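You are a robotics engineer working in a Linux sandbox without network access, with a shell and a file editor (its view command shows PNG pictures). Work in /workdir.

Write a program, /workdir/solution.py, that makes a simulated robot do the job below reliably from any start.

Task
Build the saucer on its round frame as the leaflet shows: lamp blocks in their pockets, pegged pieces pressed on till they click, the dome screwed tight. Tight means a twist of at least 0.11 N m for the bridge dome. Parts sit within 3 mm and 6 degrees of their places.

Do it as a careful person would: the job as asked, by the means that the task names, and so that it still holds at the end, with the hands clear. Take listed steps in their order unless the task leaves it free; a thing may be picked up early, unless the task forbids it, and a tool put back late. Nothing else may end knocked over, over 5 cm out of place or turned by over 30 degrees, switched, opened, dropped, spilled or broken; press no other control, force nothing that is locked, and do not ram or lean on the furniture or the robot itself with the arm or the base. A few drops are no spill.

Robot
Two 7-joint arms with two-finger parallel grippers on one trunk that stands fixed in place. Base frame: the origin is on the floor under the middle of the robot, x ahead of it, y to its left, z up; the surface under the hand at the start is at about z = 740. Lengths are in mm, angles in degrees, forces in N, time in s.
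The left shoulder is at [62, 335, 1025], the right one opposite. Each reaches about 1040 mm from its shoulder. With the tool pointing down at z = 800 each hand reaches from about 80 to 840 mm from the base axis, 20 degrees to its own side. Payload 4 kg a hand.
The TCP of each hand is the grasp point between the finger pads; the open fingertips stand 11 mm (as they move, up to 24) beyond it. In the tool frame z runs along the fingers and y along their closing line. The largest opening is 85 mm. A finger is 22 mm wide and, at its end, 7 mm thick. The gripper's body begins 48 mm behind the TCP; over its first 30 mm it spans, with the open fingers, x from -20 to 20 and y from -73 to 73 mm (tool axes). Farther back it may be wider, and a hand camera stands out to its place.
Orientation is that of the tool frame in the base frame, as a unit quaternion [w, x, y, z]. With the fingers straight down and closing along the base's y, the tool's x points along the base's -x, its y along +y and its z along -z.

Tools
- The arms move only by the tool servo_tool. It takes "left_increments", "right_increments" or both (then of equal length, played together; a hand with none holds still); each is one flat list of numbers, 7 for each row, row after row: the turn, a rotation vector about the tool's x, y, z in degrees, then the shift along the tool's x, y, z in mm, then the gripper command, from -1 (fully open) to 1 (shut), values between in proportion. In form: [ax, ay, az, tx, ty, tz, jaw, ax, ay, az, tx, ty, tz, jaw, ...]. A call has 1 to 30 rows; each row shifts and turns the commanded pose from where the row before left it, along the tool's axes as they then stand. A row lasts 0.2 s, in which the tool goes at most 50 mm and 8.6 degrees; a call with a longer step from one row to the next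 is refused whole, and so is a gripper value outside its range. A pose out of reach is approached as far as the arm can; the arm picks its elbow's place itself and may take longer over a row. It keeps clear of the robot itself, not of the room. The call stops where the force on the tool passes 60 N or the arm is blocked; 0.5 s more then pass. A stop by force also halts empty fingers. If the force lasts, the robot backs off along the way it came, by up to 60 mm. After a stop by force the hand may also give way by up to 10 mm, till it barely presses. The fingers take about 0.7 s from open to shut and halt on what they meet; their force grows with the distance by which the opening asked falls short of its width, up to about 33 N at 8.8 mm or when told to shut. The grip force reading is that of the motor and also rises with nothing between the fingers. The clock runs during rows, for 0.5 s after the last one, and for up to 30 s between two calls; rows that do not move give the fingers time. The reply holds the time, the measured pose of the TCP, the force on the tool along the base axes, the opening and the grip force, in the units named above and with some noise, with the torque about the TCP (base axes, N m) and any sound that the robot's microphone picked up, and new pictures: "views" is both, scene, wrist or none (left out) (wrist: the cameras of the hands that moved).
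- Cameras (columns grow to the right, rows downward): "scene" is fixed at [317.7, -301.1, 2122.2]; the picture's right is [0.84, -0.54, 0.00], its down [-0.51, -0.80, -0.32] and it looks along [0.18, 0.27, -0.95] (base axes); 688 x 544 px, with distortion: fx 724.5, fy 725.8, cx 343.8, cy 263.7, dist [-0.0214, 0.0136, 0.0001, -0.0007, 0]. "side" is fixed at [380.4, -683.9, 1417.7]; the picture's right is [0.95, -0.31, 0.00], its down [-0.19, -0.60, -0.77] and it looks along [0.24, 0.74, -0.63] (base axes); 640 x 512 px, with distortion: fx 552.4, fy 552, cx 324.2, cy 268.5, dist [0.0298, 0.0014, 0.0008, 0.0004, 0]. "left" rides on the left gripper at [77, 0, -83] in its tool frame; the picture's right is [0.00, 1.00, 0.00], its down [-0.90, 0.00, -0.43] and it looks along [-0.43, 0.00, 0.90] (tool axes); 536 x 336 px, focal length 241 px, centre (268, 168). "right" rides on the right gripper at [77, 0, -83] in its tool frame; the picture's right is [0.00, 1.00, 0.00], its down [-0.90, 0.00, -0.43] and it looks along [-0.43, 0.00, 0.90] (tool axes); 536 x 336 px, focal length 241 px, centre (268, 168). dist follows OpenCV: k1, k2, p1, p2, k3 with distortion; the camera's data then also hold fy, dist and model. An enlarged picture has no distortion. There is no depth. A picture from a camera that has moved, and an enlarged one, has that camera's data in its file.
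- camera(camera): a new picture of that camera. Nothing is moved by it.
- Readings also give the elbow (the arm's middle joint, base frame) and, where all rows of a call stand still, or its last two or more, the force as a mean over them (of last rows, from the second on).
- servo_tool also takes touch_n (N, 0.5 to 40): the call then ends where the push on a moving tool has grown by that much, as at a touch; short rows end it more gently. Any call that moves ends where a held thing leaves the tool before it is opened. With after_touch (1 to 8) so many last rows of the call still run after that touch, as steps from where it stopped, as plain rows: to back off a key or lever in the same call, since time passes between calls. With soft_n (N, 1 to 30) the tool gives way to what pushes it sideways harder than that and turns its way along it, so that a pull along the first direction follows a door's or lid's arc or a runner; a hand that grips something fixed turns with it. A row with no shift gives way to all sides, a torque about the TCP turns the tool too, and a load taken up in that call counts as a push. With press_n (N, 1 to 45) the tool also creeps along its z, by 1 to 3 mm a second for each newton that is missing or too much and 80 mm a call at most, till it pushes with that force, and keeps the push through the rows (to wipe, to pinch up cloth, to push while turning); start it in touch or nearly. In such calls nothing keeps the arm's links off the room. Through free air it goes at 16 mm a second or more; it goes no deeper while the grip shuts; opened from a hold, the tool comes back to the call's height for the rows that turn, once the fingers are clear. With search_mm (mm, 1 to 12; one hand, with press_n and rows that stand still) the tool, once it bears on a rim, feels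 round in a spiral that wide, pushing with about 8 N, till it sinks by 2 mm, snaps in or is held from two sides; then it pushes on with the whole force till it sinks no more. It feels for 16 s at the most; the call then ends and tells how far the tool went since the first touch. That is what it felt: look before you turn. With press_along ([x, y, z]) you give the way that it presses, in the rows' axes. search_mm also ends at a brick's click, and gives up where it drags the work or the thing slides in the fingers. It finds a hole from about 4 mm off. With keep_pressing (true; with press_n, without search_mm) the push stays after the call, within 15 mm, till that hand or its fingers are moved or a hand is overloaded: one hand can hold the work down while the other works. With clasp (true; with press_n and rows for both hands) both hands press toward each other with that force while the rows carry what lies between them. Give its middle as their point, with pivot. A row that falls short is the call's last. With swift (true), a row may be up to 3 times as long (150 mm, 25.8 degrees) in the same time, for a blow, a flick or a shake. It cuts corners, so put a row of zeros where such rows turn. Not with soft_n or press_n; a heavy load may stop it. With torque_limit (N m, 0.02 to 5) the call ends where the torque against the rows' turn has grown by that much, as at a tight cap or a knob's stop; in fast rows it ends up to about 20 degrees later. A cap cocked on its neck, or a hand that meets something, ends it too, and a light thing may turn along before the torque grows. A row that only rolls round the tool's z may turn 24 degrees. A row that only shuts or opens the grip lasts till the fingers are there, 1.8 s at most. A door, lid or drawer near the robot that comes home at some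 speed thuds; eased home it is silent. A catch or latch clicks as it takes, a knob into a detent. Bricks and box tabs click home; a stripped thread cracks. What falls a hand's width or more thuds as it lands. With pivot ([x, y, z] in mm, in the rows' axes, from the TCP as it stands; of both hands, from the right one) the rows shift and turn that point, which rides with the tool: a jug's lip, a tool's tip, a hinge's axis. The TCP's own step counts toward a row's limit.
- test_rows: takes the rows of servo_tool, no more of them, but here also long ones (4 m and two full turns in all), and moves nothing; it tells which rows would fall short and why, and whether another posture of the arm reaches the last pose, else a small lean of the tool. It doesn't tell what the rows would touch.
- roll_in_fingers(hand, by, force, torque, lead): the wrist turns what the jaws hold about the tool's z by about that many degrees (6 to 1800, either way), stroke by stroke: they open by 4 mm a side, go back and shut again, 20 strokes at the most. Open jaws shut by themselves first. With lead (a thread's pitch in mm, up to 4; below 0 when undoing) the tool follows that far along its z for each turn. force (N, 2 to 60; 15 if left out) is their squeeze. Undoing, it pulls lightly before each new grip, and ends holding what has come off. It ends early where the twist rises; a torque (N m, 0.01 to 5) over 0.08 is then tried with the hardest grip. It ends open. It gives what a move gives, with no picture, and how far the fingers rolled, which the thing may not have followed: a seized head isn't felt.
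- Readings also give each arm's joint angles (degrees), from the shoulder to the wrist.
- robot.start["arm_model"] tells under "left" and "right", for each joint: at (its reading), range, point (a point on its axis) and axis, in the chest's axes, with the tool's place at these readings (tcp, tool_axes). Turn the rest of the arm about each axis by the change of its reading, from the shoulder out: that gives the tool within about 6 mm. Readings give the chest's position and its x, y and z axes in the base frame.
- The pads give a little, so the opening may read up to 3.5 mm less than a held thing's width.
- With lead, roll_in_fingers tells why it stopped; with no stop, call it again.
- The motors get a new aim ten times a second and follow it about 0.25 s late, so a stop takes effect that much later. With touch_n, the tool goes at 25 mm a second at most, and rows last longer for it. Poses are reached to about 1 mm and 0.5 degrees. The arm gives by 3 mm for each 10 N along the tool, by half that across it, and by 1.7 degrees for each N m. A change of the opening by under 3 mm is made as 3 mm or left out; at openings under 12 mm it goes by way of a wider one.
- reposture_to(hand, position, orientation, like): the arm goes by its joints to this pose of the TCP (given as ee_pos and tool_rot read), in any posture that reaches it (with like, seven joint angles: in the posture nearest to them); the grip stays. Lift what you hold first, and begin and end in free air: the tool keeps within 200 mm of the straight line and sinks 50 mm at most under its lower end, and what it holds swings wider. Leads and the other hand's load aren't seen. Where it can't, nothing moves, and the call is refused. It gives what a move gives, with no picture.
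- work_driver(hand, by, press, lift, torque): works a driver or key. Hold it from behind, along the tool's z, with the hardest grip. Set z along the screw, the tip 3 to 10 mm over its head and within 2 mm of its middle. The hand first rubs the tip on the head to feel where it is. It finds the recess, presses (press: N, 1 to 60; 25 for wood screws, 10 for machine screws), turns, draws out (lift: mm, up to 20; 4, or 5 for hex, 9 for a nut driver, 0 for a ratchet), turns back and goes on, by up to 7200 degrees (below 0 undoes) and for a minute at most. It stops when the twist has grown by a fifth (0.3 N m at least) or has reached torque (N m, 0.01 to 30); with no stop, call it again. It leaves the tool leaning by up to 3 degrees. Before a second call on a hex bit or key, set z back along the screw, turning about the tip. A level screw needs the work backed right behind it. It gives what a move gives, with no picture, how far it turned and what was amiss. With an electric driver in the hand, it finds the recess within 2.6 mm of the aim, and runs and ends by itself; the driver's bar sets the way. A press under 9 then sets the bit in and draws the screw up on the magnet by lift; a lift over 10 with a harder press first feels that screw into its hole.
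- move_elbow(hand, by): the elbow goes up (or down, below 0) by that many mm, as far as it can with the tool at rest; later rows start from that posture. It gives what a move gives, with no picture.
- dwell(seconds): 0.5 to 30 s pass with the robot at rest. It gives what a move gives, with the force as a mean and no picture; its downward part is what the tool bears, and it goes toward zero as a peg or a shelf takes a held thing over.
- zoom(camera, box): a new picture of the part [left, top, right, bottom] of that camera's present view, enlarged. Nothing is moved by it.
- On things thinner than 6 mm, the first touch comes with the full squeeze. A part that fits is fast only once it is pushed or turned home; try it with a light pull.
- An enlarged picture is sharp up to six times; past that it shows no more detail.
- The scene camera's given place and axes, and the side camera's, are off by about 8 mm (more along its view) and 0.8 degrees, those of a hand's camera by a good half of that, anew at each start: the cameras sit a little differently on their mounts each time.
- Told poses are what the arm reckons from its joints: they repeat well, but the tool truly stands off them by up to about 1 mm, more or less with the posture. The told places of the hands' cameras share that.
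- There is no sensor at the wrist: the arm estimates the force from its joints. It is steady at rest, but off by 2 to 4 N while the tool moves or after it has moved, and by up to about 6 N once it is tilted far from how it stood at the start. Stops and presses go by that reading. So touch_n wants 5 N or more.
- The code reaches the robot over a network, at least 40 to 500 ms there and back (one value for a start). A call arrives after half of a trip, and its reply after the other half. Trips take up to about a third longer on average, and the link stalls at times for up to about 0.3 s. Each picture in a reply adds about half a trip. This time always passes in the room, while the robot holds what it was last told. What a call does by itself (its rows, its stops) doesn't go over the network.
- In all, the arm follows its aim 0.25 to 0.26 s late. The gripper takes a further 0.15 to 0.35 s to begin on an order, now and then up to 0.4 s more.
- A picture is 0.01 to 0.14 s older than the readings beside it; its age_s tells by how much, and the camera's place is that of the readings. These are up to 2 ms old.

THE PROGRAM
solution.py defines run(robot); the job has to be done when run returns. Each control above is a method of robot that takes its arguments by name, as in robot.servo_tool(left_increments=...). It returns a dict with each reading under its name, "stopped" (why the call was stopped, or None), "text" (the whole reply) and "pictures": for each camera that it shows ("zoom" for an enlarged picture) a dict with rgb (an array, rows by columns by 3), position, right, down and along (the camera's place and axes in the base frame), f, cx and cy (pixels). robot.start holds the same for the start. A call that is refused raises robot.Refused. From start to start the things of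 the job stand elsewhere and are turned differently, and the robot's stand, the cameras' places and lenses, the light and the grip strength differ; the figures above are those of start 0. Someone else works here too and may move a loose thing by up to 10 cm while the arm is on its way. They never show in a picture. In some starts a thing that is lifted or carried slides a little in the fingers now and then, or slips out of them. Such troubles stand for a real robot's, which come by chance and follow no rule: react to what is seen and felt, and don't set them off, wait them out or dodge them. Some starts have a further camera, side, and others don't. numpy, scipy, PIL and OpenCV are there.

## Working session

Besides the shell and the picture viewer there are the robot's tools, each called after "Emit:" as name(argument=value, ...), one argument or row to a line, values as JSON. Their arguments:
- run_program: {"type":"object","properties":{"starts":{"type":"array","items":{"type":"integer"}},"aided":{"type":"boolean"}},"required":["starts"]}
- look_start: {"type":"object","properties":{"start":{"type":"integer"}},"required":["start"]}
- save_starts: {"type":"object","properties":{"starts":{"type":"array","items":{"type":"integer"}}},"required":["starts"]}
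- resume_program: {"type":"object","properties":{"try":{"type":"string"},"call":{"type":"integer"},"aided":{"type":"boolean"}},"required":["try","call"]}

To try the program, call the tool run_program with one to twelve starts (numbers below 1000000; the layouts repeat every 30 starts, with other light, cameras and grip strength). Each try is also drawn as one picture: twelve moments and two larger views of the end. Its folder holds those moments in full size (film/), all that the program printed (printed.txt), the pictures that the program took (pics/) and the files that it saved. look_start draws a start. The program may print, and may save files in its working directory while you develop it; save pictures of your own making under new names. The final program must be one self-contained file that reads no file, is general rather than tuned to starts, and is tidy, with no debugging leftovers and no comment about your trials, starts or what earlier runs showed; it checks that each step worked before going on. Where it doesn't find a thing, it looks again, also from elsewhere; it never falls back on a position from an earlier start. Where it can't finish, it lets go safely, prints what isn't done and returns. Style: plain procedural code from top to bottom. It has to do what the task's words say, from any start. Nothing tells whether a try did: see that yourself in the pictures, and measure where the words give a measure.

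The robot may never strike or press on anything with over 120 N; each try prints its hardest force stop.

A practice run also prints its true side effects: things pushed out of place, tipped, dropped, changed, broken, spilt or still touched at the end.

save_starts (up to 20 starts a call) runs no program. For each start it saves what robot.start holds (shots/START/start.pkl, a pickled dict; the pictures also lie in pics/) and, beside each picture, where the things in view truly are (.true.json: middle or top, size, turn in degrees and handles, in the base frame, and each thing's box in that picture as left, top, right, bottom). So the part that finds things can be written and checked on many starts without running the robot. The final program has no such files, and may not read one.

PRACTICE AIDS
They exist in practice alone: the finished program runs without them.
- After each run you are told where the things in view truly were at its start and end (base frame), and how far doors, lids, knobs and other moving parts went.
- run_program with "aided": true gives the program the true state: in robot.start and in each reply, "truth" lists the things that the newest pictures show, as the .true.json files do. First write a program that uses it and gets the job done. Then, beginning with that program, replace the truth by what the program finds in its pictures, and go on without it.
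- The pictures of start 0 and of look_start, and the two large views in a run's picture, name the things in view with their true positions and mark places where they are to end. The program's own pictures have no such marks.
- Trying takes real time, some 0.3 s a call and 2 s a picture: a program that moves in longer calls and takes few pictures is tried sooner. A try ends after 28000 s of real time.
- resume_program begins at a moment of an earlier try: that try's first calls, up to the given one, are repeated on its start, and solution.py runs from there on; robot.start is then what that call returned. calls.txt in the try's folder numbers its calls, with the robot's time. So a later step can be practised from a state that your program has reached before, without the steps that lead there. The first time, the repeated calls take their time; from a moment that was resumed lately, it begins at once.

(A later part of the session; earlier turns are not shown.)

View /workdir/v/s3477.png

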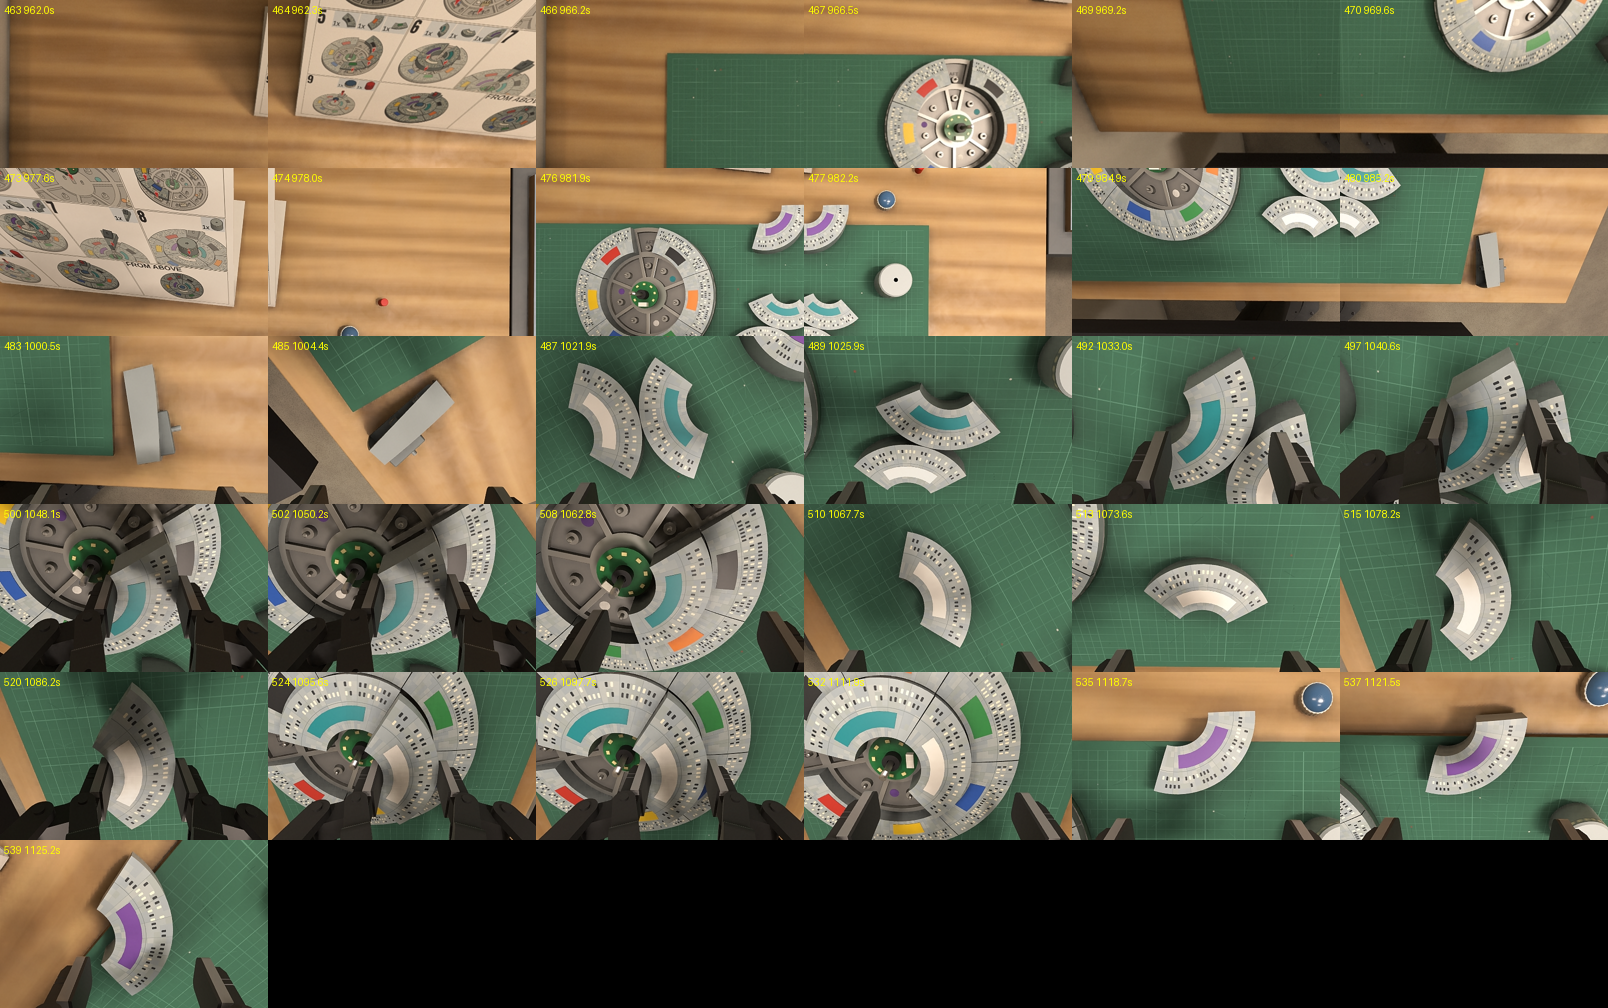

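View /workdir/v/s3384.png

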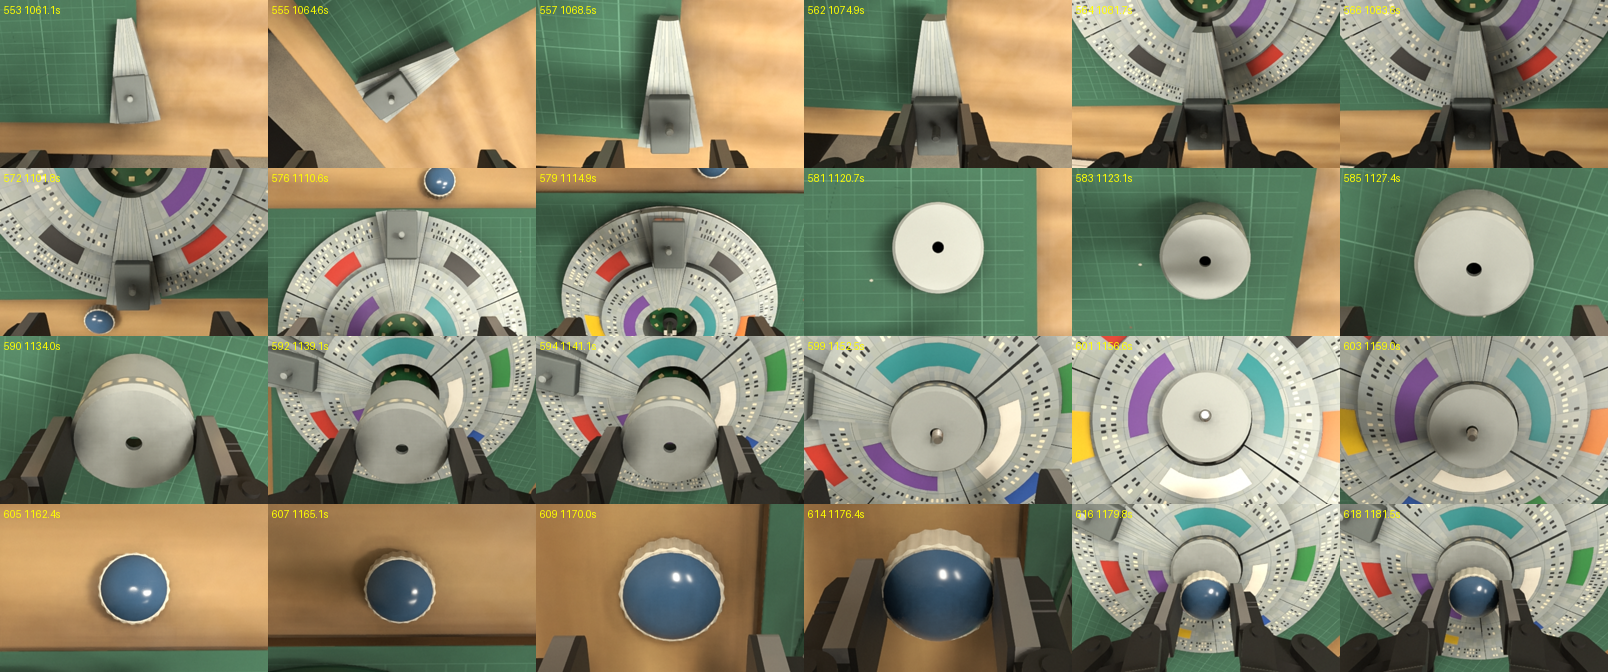

